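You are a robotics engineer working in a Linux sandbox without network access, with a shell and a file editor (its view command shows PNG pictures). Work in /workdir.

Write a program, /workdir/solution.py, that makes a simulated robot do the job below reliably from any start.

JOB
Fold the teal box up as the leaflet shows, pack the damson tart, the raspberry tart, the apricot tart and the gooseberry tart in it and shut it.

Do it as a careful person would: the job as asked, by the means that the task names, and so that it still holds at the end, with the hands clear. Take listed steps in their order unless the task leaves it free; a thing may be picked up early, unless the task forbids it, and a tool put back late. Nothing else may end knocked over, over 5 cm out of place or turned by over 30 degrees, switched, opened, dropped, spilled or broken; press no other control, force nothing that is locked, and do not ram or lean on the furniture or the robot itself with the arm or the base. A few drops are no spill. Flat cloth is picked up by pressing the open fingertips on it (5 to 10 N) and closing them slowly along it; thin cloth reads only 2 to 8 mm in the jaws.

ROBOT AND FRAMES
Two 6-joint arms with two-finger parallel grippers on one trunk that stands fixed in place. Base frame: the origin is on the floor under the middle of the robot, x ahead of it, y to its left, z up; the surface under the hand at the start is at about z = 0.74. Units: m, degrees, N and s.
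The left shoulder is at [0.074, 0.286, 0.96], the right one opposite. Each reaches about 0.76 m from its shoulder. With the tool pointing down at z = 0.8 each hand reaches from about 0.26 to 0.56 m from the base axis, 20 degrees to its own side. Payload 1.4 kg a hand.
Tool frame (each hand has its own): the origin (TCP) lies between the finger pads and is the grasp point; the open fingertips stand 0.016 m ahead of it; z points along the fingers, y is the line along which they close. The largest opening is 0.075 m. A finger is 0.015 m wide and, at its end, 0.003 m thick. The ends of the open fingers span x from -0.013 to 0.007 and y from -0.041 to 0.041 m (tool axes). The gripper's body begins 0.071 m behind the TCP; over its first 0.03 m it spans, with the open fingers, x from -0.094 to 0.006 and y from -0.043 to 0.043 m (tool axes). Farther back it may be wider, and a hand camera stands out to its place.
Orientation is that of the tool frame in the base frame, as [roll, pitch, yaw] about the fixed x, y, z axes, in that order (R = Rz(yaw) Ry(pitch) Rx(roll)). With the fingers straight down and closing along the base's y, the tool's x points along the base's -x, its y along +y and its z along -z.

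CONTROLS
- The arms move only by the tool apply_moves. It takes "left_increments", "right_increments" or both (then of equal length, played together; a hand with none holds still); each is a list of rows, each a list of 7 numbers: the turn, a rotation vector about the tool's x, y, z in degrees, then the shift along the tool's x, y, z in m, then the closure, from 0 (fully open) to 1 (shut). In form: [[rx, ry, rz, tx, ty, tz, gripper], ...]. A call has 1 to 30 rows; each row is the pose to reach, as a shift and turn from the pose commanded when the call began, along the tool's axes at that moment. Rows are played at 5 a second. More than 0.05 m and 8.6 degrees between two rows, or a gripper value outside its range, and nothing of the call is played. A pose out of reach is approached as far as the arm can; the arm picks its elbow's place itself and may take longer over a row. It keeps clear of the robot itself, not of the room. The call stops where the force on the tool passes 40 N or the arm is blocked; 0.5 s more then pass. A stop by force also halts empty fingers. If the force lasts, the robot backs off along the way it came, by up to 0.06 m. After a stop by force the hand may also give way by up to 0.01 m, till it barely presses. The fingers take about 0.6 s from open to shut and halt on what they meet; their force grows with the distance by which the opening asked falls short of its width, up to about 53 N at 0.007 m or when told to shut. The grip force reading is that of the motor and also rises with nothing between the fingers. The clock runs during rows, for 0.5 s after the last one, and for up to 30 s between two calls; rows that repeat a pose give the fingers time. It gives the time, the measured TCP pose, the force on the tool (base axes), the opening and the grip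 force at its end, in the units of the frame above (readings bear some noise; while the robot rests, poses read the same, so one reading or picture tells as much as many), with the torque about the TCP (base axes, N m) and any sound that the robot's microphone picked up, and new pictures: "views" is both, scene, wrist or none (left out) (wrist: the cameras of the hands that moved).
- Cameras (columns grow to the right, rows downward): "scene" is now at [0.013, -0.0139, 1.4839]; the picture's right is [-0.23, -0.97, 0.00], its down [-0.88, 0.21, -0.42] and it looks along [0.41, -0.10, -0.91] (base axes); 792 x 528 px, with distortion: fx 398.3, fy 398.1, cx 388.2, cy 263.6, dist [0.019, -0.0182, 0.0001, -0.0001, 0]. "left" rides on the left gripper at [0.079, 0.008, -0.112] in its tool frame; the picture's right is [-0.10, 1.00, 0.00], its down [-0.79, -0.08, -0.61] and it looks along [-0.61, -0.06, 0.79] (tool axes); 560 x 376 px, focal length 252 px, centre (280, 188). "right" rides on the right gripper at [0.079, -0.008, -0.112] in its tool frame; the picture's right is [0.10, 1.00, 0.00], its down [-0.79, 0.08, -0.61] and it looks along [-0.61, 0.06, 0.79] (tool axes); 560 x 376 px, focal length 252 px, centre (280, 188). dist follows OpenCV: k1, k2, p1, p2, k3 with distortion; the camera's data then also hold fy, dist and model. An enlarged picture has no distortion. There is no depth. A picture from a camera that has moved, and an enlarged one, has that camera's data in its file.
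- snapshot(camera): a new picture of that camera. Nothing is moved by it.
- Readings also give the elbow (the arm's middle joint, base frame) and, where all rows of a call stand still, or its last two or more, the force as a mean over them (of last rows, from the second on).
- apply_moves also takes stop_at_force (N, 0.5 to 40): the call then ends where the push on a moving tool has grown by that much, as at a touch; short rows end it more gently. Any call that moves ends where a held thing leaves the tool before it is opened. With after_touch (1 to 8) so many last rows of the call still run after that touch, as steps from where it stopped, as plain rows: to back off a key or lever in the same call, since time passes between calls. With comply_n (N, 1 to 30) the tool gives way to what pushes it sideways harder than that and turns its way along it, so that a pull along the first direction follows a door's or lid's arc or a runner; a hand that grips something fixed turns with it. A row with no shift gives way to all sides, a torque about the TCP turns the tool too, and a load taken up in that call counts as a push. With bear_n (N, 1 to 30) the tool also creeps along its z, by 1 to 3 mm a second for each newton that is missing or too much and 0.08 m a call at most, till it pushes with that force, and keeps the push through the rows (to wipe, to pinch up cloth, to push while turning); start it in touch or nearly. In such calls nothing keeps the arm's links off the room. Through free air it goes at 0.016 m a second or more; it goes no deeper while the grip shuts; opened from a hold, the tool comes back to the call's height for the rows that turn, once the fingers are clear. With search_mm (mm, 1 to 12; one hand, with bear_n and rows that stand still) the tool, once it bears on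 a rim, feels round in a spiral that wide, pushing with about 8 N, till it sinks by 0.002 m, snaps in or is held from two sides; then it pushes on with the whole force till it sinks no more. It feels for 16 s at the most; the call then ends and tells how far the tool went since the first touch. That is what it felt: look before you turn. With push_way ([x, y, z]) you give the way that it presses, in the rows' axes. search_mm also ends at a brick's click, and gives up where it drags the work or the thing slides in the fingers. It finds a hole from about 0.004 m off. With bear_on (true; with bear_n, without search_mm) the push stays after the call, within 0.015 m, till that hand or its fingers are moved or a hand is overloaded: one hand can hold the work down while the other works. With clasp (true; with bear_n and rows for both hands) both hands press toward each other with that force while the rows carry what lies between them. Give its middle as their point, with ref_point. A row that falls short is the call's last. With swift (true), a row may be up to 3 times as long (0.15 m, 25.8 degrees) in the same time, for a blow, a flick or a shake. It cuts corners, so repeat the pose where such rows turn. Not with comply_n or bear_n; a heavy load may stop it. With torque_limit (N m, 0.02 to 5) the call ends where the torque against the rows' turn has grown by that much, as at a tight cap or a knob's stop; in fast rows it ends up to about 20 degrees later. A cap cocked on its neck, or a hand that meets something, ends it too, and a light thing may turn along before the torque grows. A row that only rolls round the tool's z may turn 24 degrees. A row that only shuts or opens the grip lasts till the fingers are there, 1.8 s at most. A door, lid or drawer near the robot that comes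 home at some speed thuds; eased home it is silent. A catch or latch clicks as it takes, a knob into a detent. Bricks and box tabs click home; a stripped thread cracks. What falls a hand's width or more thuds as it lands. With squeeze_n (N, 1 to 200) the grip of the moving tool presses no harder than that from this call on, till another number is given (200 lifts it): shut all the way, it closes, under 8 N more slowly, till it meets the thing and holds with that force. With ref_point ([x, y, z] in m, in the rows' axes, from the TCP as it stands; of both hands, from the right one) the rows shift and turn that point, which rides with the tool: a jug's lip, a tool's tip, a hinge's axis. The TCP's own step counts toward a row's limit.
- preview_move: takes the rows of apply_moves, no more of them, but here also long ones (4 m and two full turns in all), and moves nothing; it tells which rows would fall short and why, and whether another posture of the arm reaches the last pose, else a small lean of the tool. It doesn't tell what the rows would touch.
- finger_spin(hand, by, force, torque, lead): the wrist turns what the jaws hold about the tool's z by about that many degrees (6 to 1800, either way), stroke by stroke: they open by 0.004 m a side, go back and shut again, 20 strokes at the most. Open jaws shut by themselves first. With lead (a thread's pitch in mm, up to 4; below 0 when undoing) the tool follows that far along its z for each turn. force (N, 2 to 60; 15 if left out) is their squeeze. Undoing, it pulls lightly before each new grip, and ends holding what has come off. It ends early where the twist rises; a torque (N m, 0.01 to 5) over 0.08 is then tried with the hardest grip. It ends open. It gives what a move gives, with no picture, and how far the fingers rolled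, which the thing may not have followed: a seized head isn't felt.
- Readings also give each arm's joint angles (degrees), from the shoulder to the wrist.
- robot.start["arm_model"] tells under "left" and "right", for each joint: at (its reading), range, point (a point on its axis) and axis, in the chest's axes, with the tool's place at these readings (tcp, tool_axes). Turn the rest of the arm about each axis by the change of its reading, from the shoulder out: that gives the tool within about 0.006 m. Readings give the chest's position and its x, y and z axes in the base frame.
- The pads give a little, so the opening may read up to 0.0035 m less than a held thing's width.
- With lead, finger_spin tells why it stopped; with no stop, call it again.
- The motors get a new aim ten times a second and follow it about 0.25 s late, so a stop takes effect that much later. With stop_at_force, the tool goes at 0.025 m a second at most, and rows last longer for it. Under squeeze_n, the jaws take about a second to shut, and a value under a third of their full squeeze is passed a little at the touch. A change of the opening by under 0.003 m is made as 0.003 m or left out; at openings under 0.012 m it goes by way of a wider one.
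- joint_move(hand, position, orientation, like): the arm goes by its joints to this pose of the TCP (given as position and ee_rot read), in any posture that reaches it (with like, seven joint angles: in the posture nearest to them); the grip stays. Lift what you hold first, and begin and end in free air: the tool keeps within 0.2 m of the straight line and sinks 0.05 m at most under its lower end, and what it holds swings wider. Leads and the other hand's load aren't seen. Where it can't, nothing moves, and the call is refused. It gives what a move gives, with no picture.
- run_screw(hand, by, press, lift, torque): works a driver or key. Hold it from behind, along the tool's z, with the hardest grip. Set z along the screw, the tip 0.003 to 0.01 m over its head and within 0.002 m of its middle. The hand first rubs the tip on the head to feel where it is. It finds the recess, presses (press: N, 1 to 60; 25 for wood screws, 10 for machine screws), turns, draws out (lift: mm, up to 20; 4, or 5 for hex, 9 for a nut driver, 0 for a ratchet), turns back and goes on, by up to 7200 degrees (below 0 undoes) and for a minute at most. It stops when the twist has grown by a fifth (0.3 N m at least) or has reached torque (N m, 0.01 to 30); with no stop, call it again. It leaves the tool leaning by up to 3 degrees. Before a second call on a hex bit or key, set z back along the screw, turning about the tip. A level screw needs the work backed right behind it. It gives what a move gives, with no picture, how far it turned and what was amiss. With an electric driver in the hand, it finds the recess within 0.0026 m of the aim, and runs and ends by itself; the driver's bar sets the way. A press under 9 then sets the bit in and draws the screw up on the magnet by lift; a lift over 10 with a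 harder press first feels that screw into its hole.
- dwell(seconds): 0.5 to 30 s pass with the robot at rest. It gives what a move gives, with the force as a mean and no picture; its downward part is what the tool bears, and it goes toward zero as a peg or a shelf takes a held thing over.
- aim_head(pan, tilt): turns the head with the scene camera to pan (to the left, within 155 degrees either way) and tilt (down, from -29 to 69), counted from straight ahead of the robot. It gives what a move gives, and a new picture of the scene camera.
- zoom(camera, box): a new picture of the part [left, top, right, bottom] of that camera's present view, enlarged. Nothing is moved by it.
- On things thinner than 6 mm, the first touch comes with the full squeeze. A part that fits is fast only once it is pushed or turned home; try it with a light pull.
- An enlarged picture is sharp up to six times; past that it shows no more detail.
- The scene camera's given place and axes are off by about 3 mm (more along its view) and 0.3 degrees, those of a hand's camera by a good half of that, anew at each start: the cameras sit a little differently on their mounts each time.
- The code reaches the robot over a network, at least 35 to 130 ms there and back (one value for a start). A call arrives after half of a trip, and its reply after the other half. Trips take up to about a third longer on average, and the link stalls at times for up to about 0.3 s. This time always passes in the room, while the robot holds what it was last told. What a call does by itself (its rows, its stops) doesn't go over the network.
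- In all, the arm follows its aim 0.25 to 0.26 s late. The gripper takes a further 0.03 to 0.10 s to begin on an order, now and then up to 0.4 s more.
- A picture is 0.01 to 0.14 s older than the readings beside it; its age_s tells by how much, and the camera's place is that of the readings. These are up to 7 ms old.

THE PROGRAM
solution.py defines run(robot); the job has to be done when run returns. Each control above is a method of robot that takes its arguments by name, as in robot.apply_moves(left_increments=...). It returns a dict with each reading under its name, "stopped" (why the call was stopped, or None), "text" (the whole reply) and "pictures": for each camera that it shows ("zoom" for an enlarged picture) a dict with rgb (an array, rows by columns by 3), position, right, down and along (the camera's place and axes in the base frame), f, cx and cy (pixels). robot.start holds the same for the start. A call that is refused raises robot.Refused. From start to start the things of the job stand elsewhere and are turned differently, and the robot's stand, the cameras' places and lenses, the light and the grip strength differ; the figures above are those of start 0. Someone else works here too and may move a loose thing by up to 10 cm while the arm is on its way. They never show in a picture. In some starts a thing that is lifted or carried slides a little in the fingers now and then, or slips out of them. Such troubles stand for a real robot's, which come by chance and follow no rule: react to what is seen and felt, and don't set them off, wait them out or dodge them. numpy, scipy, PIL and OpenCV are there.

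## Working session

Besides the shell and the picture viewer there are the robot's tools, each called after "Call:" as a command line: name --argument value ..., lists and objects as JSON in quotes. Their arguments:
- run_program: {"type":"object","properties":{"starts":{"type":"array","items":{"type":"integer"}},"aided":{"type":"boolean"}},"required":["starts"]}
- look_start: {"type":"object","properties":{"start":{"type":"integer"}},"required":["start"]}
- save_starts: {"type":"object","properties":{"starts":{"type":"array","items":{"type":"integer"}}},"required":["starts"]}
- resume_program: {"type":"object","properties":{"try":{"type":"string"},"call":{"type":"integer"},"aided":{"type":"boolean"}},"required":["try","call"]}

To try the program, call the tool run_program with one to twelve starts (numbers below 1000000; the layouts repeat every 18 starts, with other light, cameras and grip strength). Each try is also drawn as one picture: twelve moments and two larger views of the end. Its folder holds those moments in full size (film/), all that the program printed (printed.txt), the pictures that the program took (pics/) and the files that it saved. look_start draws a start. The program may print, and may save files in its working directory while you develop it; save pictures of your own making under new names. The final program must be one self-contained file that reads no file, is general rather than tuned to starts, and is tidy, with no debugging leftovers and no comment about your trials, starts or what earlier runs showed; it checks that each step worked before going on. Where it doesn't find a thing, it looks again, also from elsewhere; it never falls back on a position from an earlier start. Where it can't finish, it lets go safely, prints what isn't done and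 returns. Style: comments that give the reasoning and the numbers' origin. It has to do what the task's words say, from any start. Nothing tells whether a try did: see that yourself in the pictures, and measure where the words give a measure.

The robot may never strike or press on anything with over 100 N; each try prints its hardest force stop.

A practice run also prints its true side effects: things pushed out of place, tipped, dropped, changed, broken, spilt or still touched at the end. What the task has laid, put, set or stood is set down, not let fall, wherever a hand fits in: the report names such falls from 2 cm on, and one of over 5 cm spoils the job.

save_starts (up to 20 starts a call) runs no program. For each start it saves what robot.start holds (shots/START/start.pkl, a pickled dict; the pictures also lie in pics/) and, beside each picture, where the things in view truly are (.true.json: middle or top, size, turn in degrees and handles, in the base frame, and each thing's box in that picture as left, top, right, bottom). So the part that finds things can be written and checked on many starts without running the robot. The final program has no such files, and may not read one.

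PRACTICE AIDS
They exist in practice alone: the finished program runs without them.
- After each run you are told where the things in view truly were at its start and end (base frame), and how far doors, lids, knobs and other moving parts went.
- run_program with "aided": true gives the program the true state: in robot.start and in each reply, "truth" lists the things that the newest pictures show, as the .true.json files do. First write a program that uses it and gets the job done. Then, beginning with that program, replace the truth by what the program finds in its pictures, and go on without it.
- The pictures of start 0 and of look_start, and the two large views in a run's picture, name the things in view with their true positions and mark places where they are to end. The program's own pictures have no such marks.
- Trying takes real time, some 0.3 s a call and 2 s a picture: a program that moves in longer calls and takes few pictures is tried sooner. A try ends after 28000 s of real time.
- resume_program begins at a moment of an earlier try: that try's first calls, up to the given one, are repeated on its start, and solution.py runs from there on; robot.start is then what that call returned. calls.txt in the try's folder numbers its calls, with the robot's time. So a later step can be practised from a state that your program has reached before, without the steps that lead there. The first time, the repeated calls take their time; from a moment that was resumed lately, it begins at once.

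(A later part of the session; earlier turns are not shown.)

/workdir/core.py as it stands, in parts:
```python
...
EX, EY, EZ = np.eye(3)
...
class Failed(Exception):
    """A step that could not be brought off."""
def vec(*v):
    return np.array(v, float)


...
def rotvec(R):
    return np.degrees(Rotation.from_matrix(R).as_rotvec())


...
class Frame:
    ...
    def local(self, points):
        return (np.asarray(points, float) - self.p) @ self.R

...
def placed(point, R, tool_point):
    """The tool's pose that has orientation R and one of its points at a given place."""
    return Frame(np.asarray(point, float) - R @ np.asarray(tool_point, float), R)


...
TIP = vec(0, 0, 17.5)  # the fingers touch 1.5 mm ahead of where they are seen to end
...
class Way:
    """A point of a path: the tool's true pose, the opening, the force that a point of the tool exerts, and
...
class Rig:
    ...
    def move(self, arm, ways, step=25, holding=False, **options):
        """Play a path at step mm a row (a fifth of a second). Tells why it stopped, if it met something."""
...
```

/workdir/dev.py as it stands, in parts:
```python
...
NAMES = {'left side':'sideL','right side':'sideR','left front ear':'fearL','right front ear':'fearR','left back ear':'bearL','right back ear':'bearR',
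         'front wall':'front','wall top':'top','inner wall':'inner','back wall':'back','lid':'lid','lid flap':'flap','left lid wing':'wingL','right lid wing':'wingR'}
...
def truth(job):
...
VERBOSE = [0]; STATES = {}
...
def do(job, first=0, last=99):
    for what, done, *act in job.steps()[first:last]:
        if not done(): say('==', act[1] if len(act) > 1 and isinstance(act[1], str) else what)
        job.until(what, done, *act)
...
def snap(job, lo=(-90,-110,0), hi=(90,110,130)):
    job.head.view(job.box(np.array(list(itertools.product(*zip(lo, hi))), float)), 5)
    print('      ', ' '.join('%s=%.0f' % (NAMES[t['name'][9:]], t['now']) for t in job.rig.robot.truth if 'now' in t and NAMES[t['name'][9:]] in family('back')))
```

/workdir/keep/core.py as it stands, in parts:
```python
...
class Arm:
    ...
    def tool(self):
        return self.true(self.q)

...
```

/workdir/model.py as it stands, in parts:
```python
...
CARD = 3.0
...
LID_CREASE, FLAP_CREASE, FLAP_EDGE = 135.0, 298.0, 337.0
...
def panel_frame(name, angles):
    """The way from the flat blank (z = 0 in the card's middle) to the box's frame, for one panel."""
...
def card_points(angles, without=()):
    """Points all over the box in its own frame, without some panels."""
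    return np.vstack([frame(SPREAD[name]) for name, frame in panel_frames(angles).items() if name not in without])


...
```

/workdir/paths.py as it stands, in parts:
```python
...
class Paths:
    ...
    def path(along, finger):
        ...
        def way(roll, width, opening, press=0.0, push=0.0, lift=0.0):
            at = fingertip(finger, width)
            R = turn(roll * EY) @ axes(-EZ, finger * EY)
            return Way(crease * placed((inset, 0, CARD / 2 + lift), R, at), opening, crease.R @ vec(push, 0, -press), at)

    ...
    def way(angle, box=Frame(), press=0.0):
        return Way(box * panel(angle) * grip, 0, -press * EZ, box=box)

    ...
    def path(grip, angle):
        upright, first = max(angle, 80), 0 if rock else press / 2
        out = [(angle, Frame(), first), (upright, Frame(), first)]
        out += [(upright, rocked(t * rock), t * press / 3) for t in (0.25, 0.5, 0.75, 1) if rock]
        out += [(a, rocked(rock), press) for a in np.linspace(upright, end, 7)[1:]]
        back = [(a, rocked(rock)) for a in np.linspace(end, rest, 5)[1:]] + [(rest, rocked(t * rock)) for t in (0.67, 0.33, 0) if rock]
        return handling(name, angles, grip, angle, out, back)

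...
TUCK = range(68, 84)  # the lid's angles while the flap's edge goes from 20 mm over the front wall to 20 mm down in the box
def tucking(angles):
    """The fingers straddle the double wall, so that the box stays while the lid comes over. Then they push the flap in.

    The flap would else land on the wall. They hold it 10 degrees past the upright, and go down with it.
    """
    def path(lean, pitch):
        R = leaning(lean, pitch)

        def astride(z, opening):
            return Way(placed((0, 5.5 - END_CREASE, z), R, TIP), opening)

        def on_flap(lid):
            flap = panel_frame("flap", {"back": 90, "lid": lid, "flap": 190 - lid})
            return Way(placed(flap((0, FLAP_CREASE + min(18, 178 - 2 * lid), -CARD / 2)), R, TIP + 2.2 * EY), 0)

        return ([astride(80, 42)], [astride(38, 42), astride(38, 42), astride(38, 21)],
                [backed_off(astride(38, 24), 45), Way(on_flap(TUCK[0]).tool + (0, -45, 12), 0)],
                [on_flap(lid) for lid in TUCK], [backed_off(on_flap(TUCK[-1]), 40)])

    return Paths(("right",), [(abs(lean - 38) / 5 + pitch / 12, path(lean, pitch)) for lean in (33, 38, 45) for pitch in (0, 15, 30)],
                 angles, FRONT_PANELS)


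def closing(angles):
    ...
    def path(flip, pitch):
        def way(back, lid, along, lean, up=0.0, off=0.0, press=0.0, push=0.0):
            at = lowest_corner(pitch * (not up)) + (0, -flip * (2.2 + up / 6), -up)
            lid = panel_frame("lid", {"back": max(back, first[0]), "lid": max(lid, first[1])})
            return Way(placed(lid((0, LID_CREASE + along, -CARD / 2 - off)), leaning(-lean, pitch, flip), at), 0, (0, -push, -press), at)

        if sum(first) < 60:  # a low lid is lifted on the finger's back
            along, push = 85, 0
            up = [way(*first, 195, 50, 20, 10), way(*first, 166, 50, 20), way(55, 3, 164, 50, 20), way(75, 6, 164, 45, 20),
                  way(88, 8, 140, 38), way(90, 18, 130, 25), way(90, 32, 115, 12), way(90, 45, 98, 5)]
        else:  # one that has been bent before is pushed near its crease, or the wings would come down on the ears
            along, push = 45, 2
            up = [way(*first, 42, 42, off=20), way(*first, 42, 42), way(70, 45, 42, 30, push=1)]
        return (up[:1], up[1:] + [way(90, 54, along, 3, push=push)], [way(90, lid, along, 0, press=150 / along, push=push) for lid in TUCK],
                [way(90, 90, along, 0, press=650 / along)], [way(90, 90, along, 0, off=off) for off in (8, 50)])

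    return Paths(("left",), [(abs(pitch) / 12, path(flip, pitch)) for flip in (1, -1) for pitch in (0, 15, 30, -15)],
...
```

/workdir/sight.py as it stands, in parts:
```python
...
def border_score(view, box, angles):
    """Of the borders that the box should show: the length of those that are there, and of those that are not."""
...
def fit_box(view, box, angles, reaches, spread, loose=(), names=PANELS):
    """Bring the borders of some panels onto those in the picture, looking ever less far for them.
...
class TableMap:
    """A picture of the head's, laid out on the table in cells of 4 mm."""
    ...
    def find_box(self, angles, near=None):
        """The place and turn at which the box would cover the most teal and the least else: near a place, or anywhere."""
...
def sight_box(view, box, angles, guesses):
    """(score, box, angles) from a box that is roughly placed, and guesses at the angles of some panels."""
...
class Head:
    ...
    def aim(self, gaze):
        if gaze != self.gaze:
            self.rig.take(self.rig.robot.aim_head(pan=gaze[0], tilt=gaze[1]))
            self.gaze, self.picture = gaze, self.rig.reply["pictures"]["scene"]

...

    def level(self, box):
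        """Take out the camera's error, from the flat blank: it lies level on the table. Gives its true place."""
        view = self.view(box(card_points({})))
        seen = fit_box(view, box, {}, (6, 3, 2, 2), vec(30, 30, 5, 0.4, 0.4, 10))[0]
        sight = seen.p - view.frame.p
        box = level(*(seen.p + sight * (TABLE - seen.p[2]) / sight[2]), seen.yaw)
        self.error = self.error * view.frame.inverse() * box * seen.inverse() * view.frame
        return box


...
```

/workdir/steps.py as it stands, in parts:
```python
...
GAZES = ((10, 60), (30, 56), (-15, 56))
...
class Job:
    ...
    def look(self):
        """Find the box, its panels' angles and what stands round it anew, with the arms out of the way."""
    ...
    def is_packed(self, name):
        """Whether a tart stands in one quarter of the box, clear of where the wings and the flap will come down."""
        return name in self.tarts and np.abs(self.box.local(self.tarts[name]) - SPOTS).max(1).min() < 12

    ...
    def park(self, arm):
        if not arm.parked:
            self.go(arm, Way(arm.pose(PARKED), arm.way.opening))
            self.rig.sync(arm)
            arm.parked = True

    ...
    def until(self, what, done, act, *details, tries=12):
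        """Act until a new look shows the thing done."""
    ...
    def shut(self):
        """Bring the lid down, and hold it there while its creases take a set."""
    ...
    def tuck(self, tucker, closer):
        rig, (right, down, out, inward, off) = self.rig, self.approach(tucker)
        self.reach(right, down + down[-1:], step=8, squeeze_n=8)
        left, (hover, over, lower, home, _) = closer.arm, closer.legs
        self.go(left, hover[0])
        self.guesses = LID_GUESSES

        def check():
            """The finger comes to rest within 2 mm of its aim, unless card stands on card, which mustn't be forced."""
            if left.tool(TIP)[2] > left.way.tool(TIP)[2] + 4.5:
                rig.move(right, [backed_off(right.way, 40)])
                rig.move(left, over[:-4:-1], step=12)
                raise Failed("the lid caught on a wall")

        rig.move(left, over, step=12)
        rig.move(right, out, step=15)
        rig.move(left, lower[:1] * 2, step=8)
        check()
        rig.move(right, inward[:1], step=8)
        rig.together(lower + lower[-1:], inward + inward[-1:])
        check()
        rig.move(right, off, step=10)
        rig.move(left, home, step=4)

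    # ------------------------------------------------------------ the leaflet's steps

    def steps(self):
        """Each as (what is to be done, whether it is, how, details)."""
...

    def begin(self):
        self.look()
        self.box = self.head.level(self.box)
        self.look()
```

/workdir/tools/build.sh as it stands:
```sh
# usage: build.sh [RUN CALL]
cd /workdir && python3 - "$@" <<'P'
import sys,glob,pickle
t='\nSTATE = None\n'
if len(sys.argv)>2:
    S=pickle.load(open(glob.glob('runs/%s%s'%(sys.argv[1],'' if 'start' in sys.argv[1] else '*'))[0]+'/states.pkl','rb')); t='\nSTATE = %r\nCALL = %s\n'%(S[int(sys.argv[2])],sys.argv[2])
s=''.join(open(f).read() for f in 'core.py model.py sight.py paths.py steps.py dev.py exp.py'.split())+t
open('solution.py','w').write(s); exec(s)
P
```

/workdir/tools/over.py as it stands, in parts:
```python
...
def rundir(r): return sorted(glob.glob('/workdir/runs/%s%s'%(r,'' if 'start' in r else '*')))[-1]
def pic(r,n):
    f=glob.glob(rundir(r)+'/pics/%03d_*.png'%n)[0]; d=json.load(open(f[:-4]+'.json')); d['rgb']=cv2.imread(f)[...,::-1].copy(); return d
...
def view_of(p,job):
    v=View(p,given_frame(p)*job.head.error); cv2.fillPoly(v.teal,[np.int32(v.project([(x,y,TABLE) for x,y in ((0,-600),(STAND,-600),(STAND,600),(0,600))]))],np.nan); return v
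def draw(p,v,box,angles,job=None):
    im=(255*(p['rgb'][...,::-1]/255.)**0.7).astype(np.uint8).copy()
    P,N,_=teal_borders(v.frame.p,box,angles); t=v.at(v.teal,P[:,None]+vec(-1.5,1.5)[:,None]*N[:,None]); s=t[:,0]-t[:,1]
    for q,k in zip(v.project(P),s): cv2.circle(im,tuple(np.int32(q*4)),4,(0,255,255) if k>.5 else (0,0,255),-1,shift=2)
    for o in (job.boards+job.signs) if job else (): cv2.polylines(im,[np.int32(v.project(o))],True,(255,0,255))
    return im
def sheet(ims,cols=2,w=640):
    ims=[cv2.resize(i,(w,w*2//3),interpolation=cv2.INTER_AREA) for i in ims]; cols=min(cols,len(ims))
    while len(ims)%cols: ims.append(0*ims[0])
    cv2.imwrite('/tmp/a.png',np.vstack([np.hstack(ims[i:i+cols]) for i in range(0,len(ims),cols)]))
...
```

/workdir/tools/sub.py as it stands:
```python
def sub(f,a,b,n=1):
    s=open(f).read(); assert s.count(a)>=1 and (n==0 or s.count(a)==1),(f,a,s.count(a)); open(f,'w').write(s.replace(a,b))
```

```bash
cd /workdir && for s in 79 85; do grep -v '^$' runs/081_start$s/printed.txt | cut -c1-260; done; python3 - <<'P'
LIB=1; exec(open('/workdir/tools/over.py').read())
r='081_start75'; job=Job(R()); fs=sorted(glob.glob(rundir(r)+'/pics/*_zoom.json')); n=[int(os.path.basename(f)[:3]) for f in fs]
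w,p=pic(r,n[0]),pic(r,n[1]); wide,v=view_of(w,job),view_of(p,job); m=TableMap(wide); b=m.find_box(FLAT); print(b.p,b.yaw)
s,b,a=sight_box(v,b,FLAT,[]); print(s,b.p,b.yaw); ims=[draw(p,v,b,a)]
b2=fit_box(v,b,{},(6,3,2,2),vec(30,30,5,.4,.4,10))[0]; print(b2.p,rotvec(b2.R),border_score(v,b2,FLAT)); ims.append(draw(p,v,b2,a)); sheet(ims)
P
```

```text
#8 s83 (482 118 -16)
#11 s97 (482 118 -16)
== learning the right arm
#54 s97 (482 118 -16)
#57 s97 (482 118 -16)
== damson 2 12 59>45.6/3.7 45.6/2.1 45.6/2.3 | 60>46.4/3.1 46.4/1.9 46.4/1.6 | 59>47.6/9.1 45.6/3.0 45.6/2.5 | 60>48.4/0.9 44.8/3.0 44.8/2.5 | 58>44.0/5.0 44.0/3.8 44.0/3.7 | 59>47.2/7.8 46.4/2.0 46.4/2.6
== raspberry 3 12 60>46.4/3.1 46.4/1.9 46.4/2.4 | 60>47.2/4.9 43.2/4.9 43.2/4.3 | 60>46.8/4.0 46.4/1.8 46.4/2.5 | 60>46.4/9.5 44.8/3.3 44.8/3.0 | 60>47.6/2.2 44.0/3.4 44.0/3.5 | 60>47.2/3.6 46.8/1.9 46.8/2.0
== apricot 4.5 12 59>46.0/4.2 45.6/3.3 45.6/2.8 | 58>45.6/4.4 42.0/5.3 42.0/5.8 | 59>48.0/2.4 44.4/4.1 44.4/3.7 | 60>46.4/10.8 45.2/2.9 45.2/3.4 | 60>44.8/6.9 44.0/3.0 44.0/4.0 | 60>45.2/8.8 44.4/3.4 44.4/3.1
== gooseberry 6 12 58>46.0/5.3 42.4/6.1 42.4/6.0 | 58>45.6/10.2 41.2/6.8 41.2/7.0 | 59>45.6/11.3 41.6/6.6 41.6/6.8 | 60>47.2/11.5 43.2/4.2 43.2/4.9 | 59>45.2/2.5 42.0/5.9 42.0/5.8 | 59>44.8/2.7 42.0/5.8 42.0/5.9
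#281 s97 (482 118 -16)
END calls 281 real 334s
#281 s97 (482 118 -16)
#8 s87 (408 85 13)
#11 s96 (407 85 13)
== learning the right arm
#53 s96 (407 85 13)
#56 s96 (407 85 13)
== damson 2 12 59>44.9/4.2 44.6/1.9 44.7/3.7 | 60>46.7/2.9 46.4/1.7 46.4/1.1 | 59>44.5/4.5 44.1/2.9 44.1/2.7 | 60>47.6/7.3 46.4/1.4 46.4/1.7 | 60>43.7/4.5 43.4/3.6 43.4/3.3 | 60>46.9/4.1 46.4/2.2 46.4/1.3
== raspberry 3 12 60>48.6/1.2 44.9/2.5 44.9/2.3 | 59>46.4/8.6 45.1/2.1 45.1/1.6 | 60>46.4/9.6 44.9/2.4 44.9/2.1 | 59>45.8/4.0 45.5/2.2 45.5/2.1 | 60>48.2/14.2 44.9/2.5 44.9/2.2 | 59>45.4/2.4 45.2/1.6 45.2/2.5
   STOP #191 row 3 (right hand): the held thing left the tool
== apricot 4.5 12 60>46.3/9.2 42.0/5.2 41.9/4.8 | 59>43.6/5.3 43.0/3.4 43.0/3.4 | 59>46.5/1.6 25.6/0.0 6.8/4.2 | 59>46.1/7.9 40.8/5.5 40.8/5.2 | 59>46.5/1.4 43.2/3.5 43.2/3.2 | 59>44.5/4.8 40.7/5.2 40.7/5.6
== gooseberry 6 12 59>45.6/9.3 41.3/5.9 41.3/5.6 | 60>46.5/2.2 41.2/6.2 41.3/6.5 | 60>45.4/2.2 42.1/4.9 42.1/4.1 | 59>46.0/4.2 42.4/4.4 42.3/4.1 | 60>47.8/1.5 41.3/5.7 41.3/6.2 | 60>45.2/6.2 41.3/5.4 41.3/5.1
#280 s96 (407 85 13)
END calls 280 real 338s
#280 s96 (407 85 13)
[523.8 304.5 740. ] -12.0
0.4407898167078442 [522.4 308.  740. ] -12.480305435999634
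[516.7 298.6 749.2] [  0.2  -0.3 -12.3] [1914.7   60.2]
```

View /tmp/a.png

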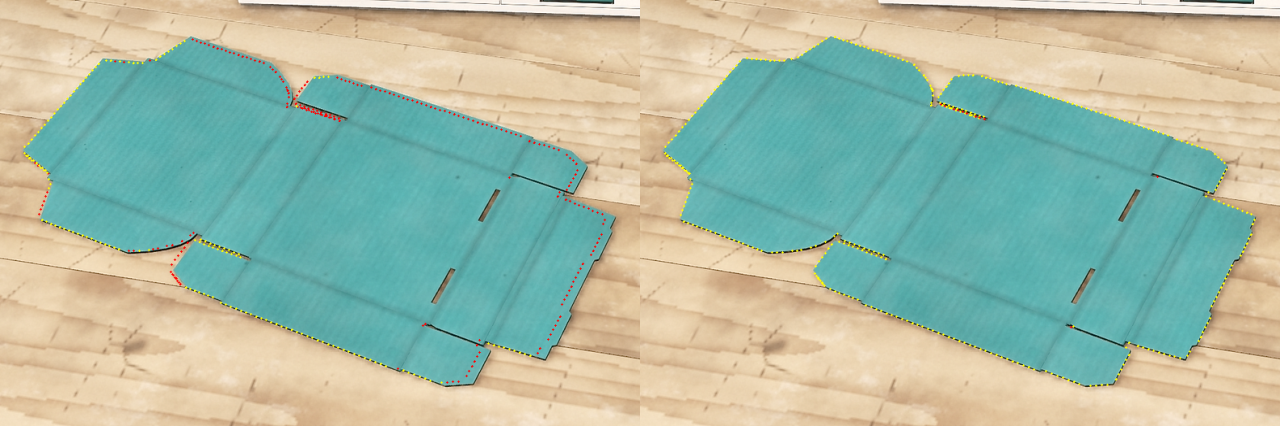

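```bash
cd /workdir && python3 - <<'P'
exec(open('/workdir/tools/sub.py').read())
sub('steps.py','''    def begin(self):
        self.look()
        self.box = self.head.level(self.box)
        self.look()
''','''    def begin(self):
        """Find the flat blank, and set the head's camera right by it."""
        self.park(self.left)
        self.park(self.right)
        for gaze in GAZES[:1] + GAZES:
            self.head.aim(gaze)
            self.box = self.head.level()
            if self.box:
                return self.look()
        raise Failed("the blank is not to be seen")
''')
sub('sight.py','''    def level(self, box):
        """Take out the camera's error, from the flat blank: it lies level on the table. Gives its true place."""
        view = self.view(box(card_points({})))
        seen = fit_box(view, box, {}, (6, 3, 2, 2), vec(30, 30, 5, 0.4, 0.4, 10))[0]
''','''    def level(self):
        """Take out the camera's error, from the flat blank: it lies level on the table. Gives its place, if it is seen."""
        box = TableMap(self.view()).find_box({})
        if not box:
            return None
        view = self.view(box(card_points({})), 25)
        seen = fit_box(view, box, {}, (16, 12, 8, 5, 3, 2, 2), vec(30, 30, 6, 0.4, 0.4, 10))[0]
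        found, missed = border_score(view, seen, {})
        if found <= 2 * missed:
            return None
''')
P
cat > exp.py <<'P'
def main(job):
    VERBOSE[0] = 1; job.look()
    if not job.is_packed('gooseberry'): do(job, 18, 19); return
    wait = job.rig.wait
    def waited(s):
        if s > 5: snap(job)
        wait(s)
    job.rig.wait = waited; move = job.rig.move
    def moved(arm, ways, *a, **k):
        r = move(arm, ways, *a, **k)
        if sys._getframe(1).f_code.co_name in ('tuck', 'shut'): snap(job)
        return r
    job.rig.move = moved; tog = job.rig.together; job.rig.together = lambda *a: (tog(*a), snap(job))
    snap(job); job.shut(); job.look(); snap(job)
P
sh tools/build.sh 080_start80 728
```

```text
(no output)
```

Call:
resume_program --try "080_start80" --call 728 --aided true

```text
start 80: the program ran to its end; ended at 2197 s after 42 calls; force stops 0; side effects: none; picture: runs/082_start80/film.png
truly, at the start (base frame, m): teal box middle [0.388, 0.035, 0.741], turned -2.0 degrees; damson tart middle [0.526, -0.325, 0.761], turned -32.0 degrees; teal box inside top [0.388, 0.037, 0.743], turned -2.0 degrees; raspberry tart middle [0.598, -0.369, 0.761], turned -9.0 degrees; apricot tart middle [0.574, -0.248, 0.761], turned 14.0 degrees; gooseberry tart middle [0.645, -0.293, 0.761], turned 37.0 degrees; teal box left side middle [0.282, 0.039, 0.741], turned to 0.0 degrees (shut 90.0, open 0.0); teal box left back ear middle [0.286, 0.149, 0.741], turned to 0.0 degrees (shut 90.0, open 0.0); teal box left front ear middle [0.278, -0.074, 0.741], turned to -0.0 degrees (shut 90.0, open 0.0); teal box back wall middle [0.391, 0.146, 0.741], turned to -0.0 degrees (shut 90.0, open 0.0); teal box front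 wall middle [0.384, -0.076, 0.741], turned to -0.0 degrees (shut 90.0, open 0.0); teal box wall top middle [0.383, -0.103, 0.741], turned to -0.0 degrees (shut 90.0, open 0.0); teal box left lid wing middle [0.3, 0.258, 0.741], turned to 0.0 degrees (shut 90.0, open 0.0); teal box inner wall middle [0.382, -0.13, 0.741], turned to 0.0 degrees (shut 90.0, open 0.0); teal box right side middle [0.493, 0.031, 0.741], turned to 0.0 degrees (shut 90.0, open 0.0); teal box lid middle [0.395, 0.251, 0.741], turned to 0.0 degrees (shut 90.0, open 0.0)
truly, at the end (base frame, m): teal box middle [0.425, 0.139, 0.741], turned 15.0 degrees; damson tart middle [0.453, 0.185, 0.752], turned -17.0 degrees; teal box inside top [0.424, 0.141, 0.743], turned 15.0 degrees; raspberry tart middle [0.384, 0.167, 0.752], turned 5.0 degrees; gooseberry tart middle [0.405, 0.096, 0.752], turned 23.0 degrees
truly, parts that move: teal box left side turns from 90 (shut) to 0 (open) degrees: 0 at the start, 0 to 132 on the way, 89.4 at the end; teal box left back ear turns from 90 (shut) to 0 (open) degrees: 0 at the start, -0.1 to 149 on the way, 86.9 at the end; teal box left front ear turns from 90 (shut) to 0 (open) degrees: -0 at the start, -0.1 to 147.4 on the way, 89.6 at the end; teal box back wall turns from 90 (shut) to 0 (open) degrees: -0 at the start, -1.3 to 90.5 on the way, 87.3 at the end; teal box front wall turns from 90 (shut) to 0 (open) degrees: -0 at the start, -0 to 91 on the way, 89.4 at the end; teal box wall top turns from 90 (shut) to 0 (open) degrees: -0 at the start, -0 to 96.3 on the way, 85.6 at the end; teal box left lid wing turns from 90 (shut) to 0 (open) degrees: 0 at the start, 0 to 148.2 on the way, 87.7 at the end; teal box inner wall turns from 90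 (shut) to 0 (open) degrees: 0 at the start, 0 to 105.4 on the way, 93.6 at the end












































































































































































































































































































































































































































































































































































































































































































































































































































































































































































































































































































































































































































































































































































































































































































































































































































































































































































































































































































































































































































































































































































































































































































































































































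










































































































































#769 s95 (425 134 15) back=86 lid=93 flap=90
```

```bash
cd /workdir; grep -v '^$' runs/082_start80/printed.txt | cut -c1-170; ls runs/082_start80/pics | grep png | tr '\n' ' '
```

```text
#734 s97 (423 141 15) front=90 back=28 flap=71 bearR=87 wingR=87 bearL=87 wingL=85 damson at [37.1 37. ] raspberry at [-34.2  35.8] apricot at [ 36.1 -35.1] gooseberry at
       flap=71 wingL=85 lid=-1 wingR=86
  shut r8 l8
    moved:r at [  0.7 -83.2  79.9] e [ 0.7 -2.1 -0.1] F [-13.  -2.   1.] o41.3 g0 back=29 lid=1 
    moved:r at [ -0.4 -81.   37.9] e [-0.4  0.1 -0.1] F [ 3. -1. -0.] o22.2 g0  
    moved:l at [ -1.1 293.1  93.1] e [-1.1 -0.8  1.8] F [2. 2. 2.] o0.0 g3 back=28 lid=-1 
    moved:l at [ -1.   19.5 102.9] e [-1.   0.8  1.8] F [-0.  1.  3.] o0.0 g3 back=90 lid=47 
       lid=47 wingR=86 flap=71 wingL=86 back=90
    moved:r at [  -1.1 -108.5  103.6] e [-1.1  1.1 -0. ] F [-10.   0.   0.] o0.0 g45  
       lid=47 flap=71 wingR=86 wingL=86 back=90
    moved:l at [-0.8  9.5 82.7] e [-0.8  1.2 -0.4] F [-4.  3.  2.] o0.0 g3 lid=63 wingL=87 
       lid=63 flap=71 wingR=87 wingL=87 back=90
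    moved:r at [ -0.9 -68.   91.8] e [-0.9 -3.4  0.2] F [-8. -2.  0.] o0.0 g44 back=88 lid=67 flap=101 
       flap=101 lid=67 wingR=87 wingL=87 back=88
       flap=91 lid=82 wingR=88 wingL=88 back=86
    moved:r at [  -0.5 -101.9   86.4] e [-0.5 -0.9 -1.5] F [-6. -0. -2.] o0.0 g44 back=86 lid=82 flap=91 
       lid=82 flap=91 wingR=88 wingL=88 back=86
    moved:l at [-0.5  3.8 47.6] e [-0.5  2.2 -3.8] F [-2.  2.  3.] o0.0 g3 lid=93 flap=87 
       lid=93 flap=87 wingR=88 wingL=88 back=87
       lid=93 flap=87 wingR=88 wingL=88 back=87
    moved:l at [ 0.3  1.4 57.9] e [ 0.3 -0.2 -1.5] F [ 1. -0. -2.] o0.0 g2  
       lid=93 flap=87 wingR=88 wingL=88 back=87
    moved:l at [  0.3   1.6 100. ] e [ 0.3  0.  -1.4] F [-3.  2. -1.] o0.0 g3  
       lid=93 flap=87 wingR=88 wingL=88 back=87
    moved:l at [-123.3  523.9  278.9] e [ 0.2  0.6 -0.2] F [1. 1. 0.] o0.0 g3  
    moved:r at [-440.5 -668.1  277.9] e [ 1.1 -0.7 -0.3] F [ 0.  2. -4.] o0.0 g43 flap=90 wingL=85 
#769 s95 (425 134 15) back=86 lid=93 flap=90
       
END calls 770 real 116s
#769 s95 (425 134 15) back=86 lid=93 flap=90
791_zoom.png 795_scene.png 796_zoom.png 797_zoom.png 798_zoom.png 801_zoom.png 806_zoom.png 808_zoom.png 810_zoom.png 812_zoom.png 814_zoom.png 816_zoom.png 818_zoom.png 819_zoom.png 822_zoom.png 824_zoom.png 831_zoom.png 832_zoom.png 833_zoom.png 
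```

```bash
cd /workdir
python3 - <<'P'
exec(open('/workdir/tools/sub.py').read())
sub('paths.py','''        def on_flap(lid):
            flap = panel_frame("flap", {"back": 90, "lid": lid, "flap": 190 - lid})
            return Way(placed(flap((0, FLAP_CREASE + min(18, 178 - 2 * lid), -CARD / 2)), R, TIP + 2.2 * EY), 0)
''','''        def on_flap(lid):
            flap = panel_frame("flap", {"back": 87, "lid": lid, "flap": 186 - lid})  # the back wall gives way a little
            return Way(placed(flap((0, FLAP_CREASE + min(24, 186 - 2 * lid), -CARD / 2)), R, TIP + 2.2 * EY), 0, 2.3 * EY)
''')
sub('paths.py','They hold it 10 degrees past the upright, and go down with it.','They hold it just past the upright, and go down with it.')
sub('paths.py','''            along, push = 85, 0
''','')
sub('paths.py','way(90, 45, 98, 5)]','way(90, 45, 98, 5), way(90, 54, 85, 3)]')
sub('paths.py','''            along, push = 45, 2
            up = [way(*first, 42, 42, off=20), way(*first, 42, 42), way(70, 45, 42, 30, push=1)]
        return (up[:1], up[1:] + [way(90, 54, along, 3, push=push)], [way(90, lid, along, 0, press=150 / along, push=push) for lid in TUCK],
                [way(90, 90, along, 0, press=650 / along)], [way(90, 90, along, 0, off=off) for off in (8, 50)])
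''','''            up = [way(*first, 42, 42, off=20), way(*first, 42, 42), way(70, 45, 42, 30, push=1), way(90, 54, 45, 3, push=2),
                  way(90, 60, 70, 0, push=2), way(90, 60, 85, 0, push=1)]
        return (up[:1], up[1:], [way(90, lid, 85, 0, press=2) for lid in TUCK], [way(90, 90, 85, 0, press=7.5)],
                [way(90, 90, 85, 0, off=off) for off in (8, 50)])
''')
sub('steps.py','''        rig.move(left, home, step=4)
''','''        rig.move(left, home, step=4)
        check()
''')
sub('steps.py','rig.move(left, over[:-4:-1], step=12)','rig.move(left, over[:-6:-1], step=12)')
P
cat > exp.py <<'P'
def snap(job, tag=''):
    job.head.view(job.box(np.array(list(itertools.product((-90, 90), (-110, 110), (0, 130))), float)), 5); T = {NAMES[t['name'][9:]]: t['now'] for t in job.rig.robot.truth if 'now' in t}
    e = lambda a: (job.box.local(a.tool(TIP)) - job.box.local(a.way.tool(TIP)))[1:]; b = truth(job)[0]
    print('   ', tag, job.rig.robot.pics, 'B%.0f L%.0f F%.0f' % tuple(T.get(k, -1) for k in ('back', 'lid', 'flap')), 'l', e(job.left), 'r', e(job.right), 'box %.0f' % job.box.local(b.p)[1] if b else '')
def main(job):
    job.look(); move = job.rig.move
    def moved(arm, ways, *a, **k):
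        r = move(arm, ways, *a, **k)
        if sys._getframe(1).f_code.co_name in ('tuck', 'shut'): snap(job, arm.name[0])
        return r
    job.rig.move = moved; tog = job.rig.together
    def together(a, b): tog(a[:9], b[:9]); snap(job, 'mid'); tog(a[9:], b[9:]); snap(job, 'end')
    job.rig.together = together; tuck = job.tuck
    def spoiled(tucker, closer):
        tucker.legs[3] = [Way(w.tool + job.box.R @ vec(0, -12, 0), 0) for w in tucker.legs[3]]; job.tuck = tuck; tuck(tucker, closer)
    job.tuck = spoiled
    what, done, *act = job.steps()[19]; job.until(what, done, *act, tries=3)
P
sh tools/build.sh 080_start80 728
```

```text
(no output)
```

Call:
resume_program --try "080_start80" --call 728 --aided true

```text
start 80: the program ran to its end; ended at 2341 s after 107 calls; force stops 0; side effects: none; picture: runs/083_start80/film.png
truly, at the start (base frame, m): teal box middle [0.388, 0.035, 0.741], turned -2.0 degrees; damson tart middle [0.526, -0.325, 0.761], turned -32.0 degrees; teal box inside top [0.388, 0.037, 0.743], turned -2.0 degrees; raspberry tart middle [0.598, -0.369, 0.761], turned -9.0 degrees; apricot tart middle [0.574, -0.248, 0.761], turned 14.0 degrees; gooseberry tart middle [0.645, -0.293, 0.761], turned 37.0 degrees; teal box left side middle [0.282, 0.039, 0.741], turned to 0.0 degrees (shut 90.0, open 0.0); teal box left back ear middle [0.286, 0.149, 0.741], turned to 0.0 degrees (shut 90.0, open 0.0); teal box left front ear middle [0.278, -0.074, 0.741], turned to -0.0 degrees (shut 90.0, open 0.0); teal box back wall middle [0.391, 0.146, 0.741], turned to -0.0 degrees (shut 90.0, open 0.0); teal box front wall middle [0.384, -0.076, 0.741], turned to -0.0 degrees (shut 90.0, open 0.0); teal box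 wall top middle [0.383, -0.103, 0.741], turned to -0.0 degrees (shut 90.0, open 0.0); teal box left lid wing middle [0.3, 0.258, 0.741], turned to 0.0 degrees (shut 90.0, open 0.0); teal box inner wall middle [0.382, -0.13, 0.741], turned to 0.0 degrees (shut 90.0, open 0.0); teal box right side middle [0.493, 0.031, 0.741], turned to 0.0 degrees (shut 90.0, open 0.0); teal box lid middle [0.395, 0.251, 0.741], turned to 0.0 degrees (shut 90.0, open 0.0)
truly, at the end (base frame, m): teal box middle [0.421, 0.152, 0.741], turned 15.0 degrees; damson tart middle [0.449, 0.198, 0.752], turned -17.0 degrees; teal box inside top [0.421, 0.153, 0.743], turned 15.0 degrees; raspberry tart middle [0.38, 0.179, 0.752], turned 6.0 degrees; apricot tart middle [0.467, 0.125, 0.752], turned -14.0 degrees; gooseberry tart middle [0.402, 0.106, 0.752], turned 23.0 degrees
truly, parts that move: teal box left side turns from 90 (shut) to 0 (open) degrees: 0 at the start, 0 to 89.4 on the way, 89.3 at the end; teal box left back ear turns from 90 (shut) to 0 (open) degrees: 0 at the start, 0 to 88 on the way, 88 at the end; teal box left front ear turns from 90 (shut) to 0 (open) degrees: -0 at the start, -0 to 89.6 on the way, 89.6 at the end; teal box back wall turns from 90 (shut) to 0 (open) degrees: -0 at the start, -0 to 90.5 on the way, 52.9 at the end; teal box front wall turns from 90 (shut) to 0 (open) degrees: -0 at the start, -0 to 89.4 on the way, 89.4 at the end; teal box wall top turns from 90 (shut) to 0 (open) degrees: -0 at the start, -0 to 85.6 on the way, 85.5 at the end; teal box left lid wing turns from 90 (shut) to 0 (open) degrees: 0 at the start, 0 to 87.7 on the way, 87.3 at the end; teal box inner wall turns from 90 (shut) to 0 (open) degrees: 0 at the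 start, 0 to 93.6 on the way, 93.6 at the end


















































































































































































































































































































































































































































































































































































































































































































































































































































































































































































































































































































































































































































































































































































































































































































































































































































































































































































































































































































































































































































































































































































































































































































































































































































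

























































































































FAILED shutting the lid
```

```bash
cd /workdir && ls && wc -l *.py && grep -v '^$' runs/083_start80/printed.txt | cut -c1-220 | head -120
```

```text
collect.py
core.py
dev.py
exp.py
exp0.py
exp_lift.py
exp_pinch.py
keep
lib0.py
lib1.py
log.pkl
main.py
model.py
paths.py
pics
runs
shots
sight.py
solution.py
start0
steps.py
tools
vis.py
    24 collect.py
   448 core.py
   120 dev.py
    17 exp.py
    15 exp0.py
    16 exp_lift.py
    38 exp_pinch.py
    84 lib0.py
    71 lib1.py
    14 main.py
   113 model.py
   434 paths.py
   447 sight.py
  2111 solution.py
   529 steps.py
    50 vis.py
  4531 total
#734 s97 (423 141 15) front=90 back=28 flap=71 bearR=87 wingR=87 bearL=87 wingL=85 damson at [37.2 37. ] raspberry at [-34.2  35.8] apricot at [ 36.1 -35.1] gooseberry at [-31.2 -36.7] clicks 2
  shut r8 l8
    l 4 B90 L47 F71 l [1.7 2.1] r [-0.3 -0.4] box -2
    r 5 B90 L47 F71 l [1.7 2.2] r [-0.2 -1. ] box -2
    l 6 B90 L64 F71 l [ 1.5 -1.5] r [0.4 0.6] box -2
    r 7 B90 L65 F88 l [ 1.7 -1.6] r [-2.2  1. ] box -2
    mid 8 B89 L73 F86 l [ 1.1 -0.1] r [-1.8 -0.4] box -2
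    end 9 B90 L76 F83 l [1.6 3.6] r [-1.1 -0.7] box -2
    r 10 B90 L79 F72 l [1.3 1.1] r [-1.2 -2.5] box -2
    l 11 B90 L86 F35 l [ 1. -1.] r [-1.2 -2.7] box -2
    l 12 B90 L83 F50 l [ 0.7 -1.9] r [-1.2 -2.7] box -2
    l 13 B83 L65 F55 l [ 0.7 -1.3] r [-1.2 -2.7] box -2
#769 s89 (424 135 15) back=53 lid=53 flap=57
  shut r8 l8
    l 17 B83 L66 F55 l [-2.3 -0.3] r [-0.2  0.1] box -1
    r 18 B83 L66 F55 l [-2.4 -0. ] r [ 0.1 -1.5] box -1
    l 19 B84 L71 F55 l [ 1.  -0.3] r [ 0.5 -1.2] box -1
    r 20 B85 L73 F79 l [ 4.1 -0.3] r [3.7 2.2] box 12
    mid 21 B-1 L80 F68 l [ 2.5 -0.9] r [5.9 4.1] box -0
    end 22 B-1 L85 F60 l [ 1.5 -0.3] r [6.8 4.5] box 1
    r 23 B-1 L85 F60 l [ 1.5 -0.3] r [ 1.6 -1.2] box 1
    l 24 B-1 L89 F20 l [ 0.4 -1.2] r [ 1.6 -1.4] box 1
    l 25 B-1 L86 F38 l [ 0.1 -1.9] r [ 1.6 -1.4] box 14
    l 26 B-1 L69 F38 l [ 2.3 -1.5] r [ 1.6 -1.4] box 16
#803 s80 (421 146 15) flap=70
  shut r7 l8
    l 30 B83 L65 F39 l [-2.6  0.3] r [-0.2 -1.5] box -2
    r 31 B83 L65 F39 l [-2.7  0.5] r [-1.2 -0.8] box -2
    l 32 B84 L70 F39 l [0.7 0.1] r [-1.1 -0.5] box -2
    r 33 B84 L69 F82 l [7.6 1.7] r [-8.9 -8.7] box 5
    mid 34 B85 L74 F85 l [7.2 3.8] r [-3.9 -6.3] box 6
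    end 35 B86 L80 F77 l [6.1 5.8] r [-5.8 -6.3] box 6
shutting the lid: the lid caught on a wall
#835 s81 (421 147 15)
FAILED shutting the lid
END calls 835 real 328s
FAILED shutting the lid
```

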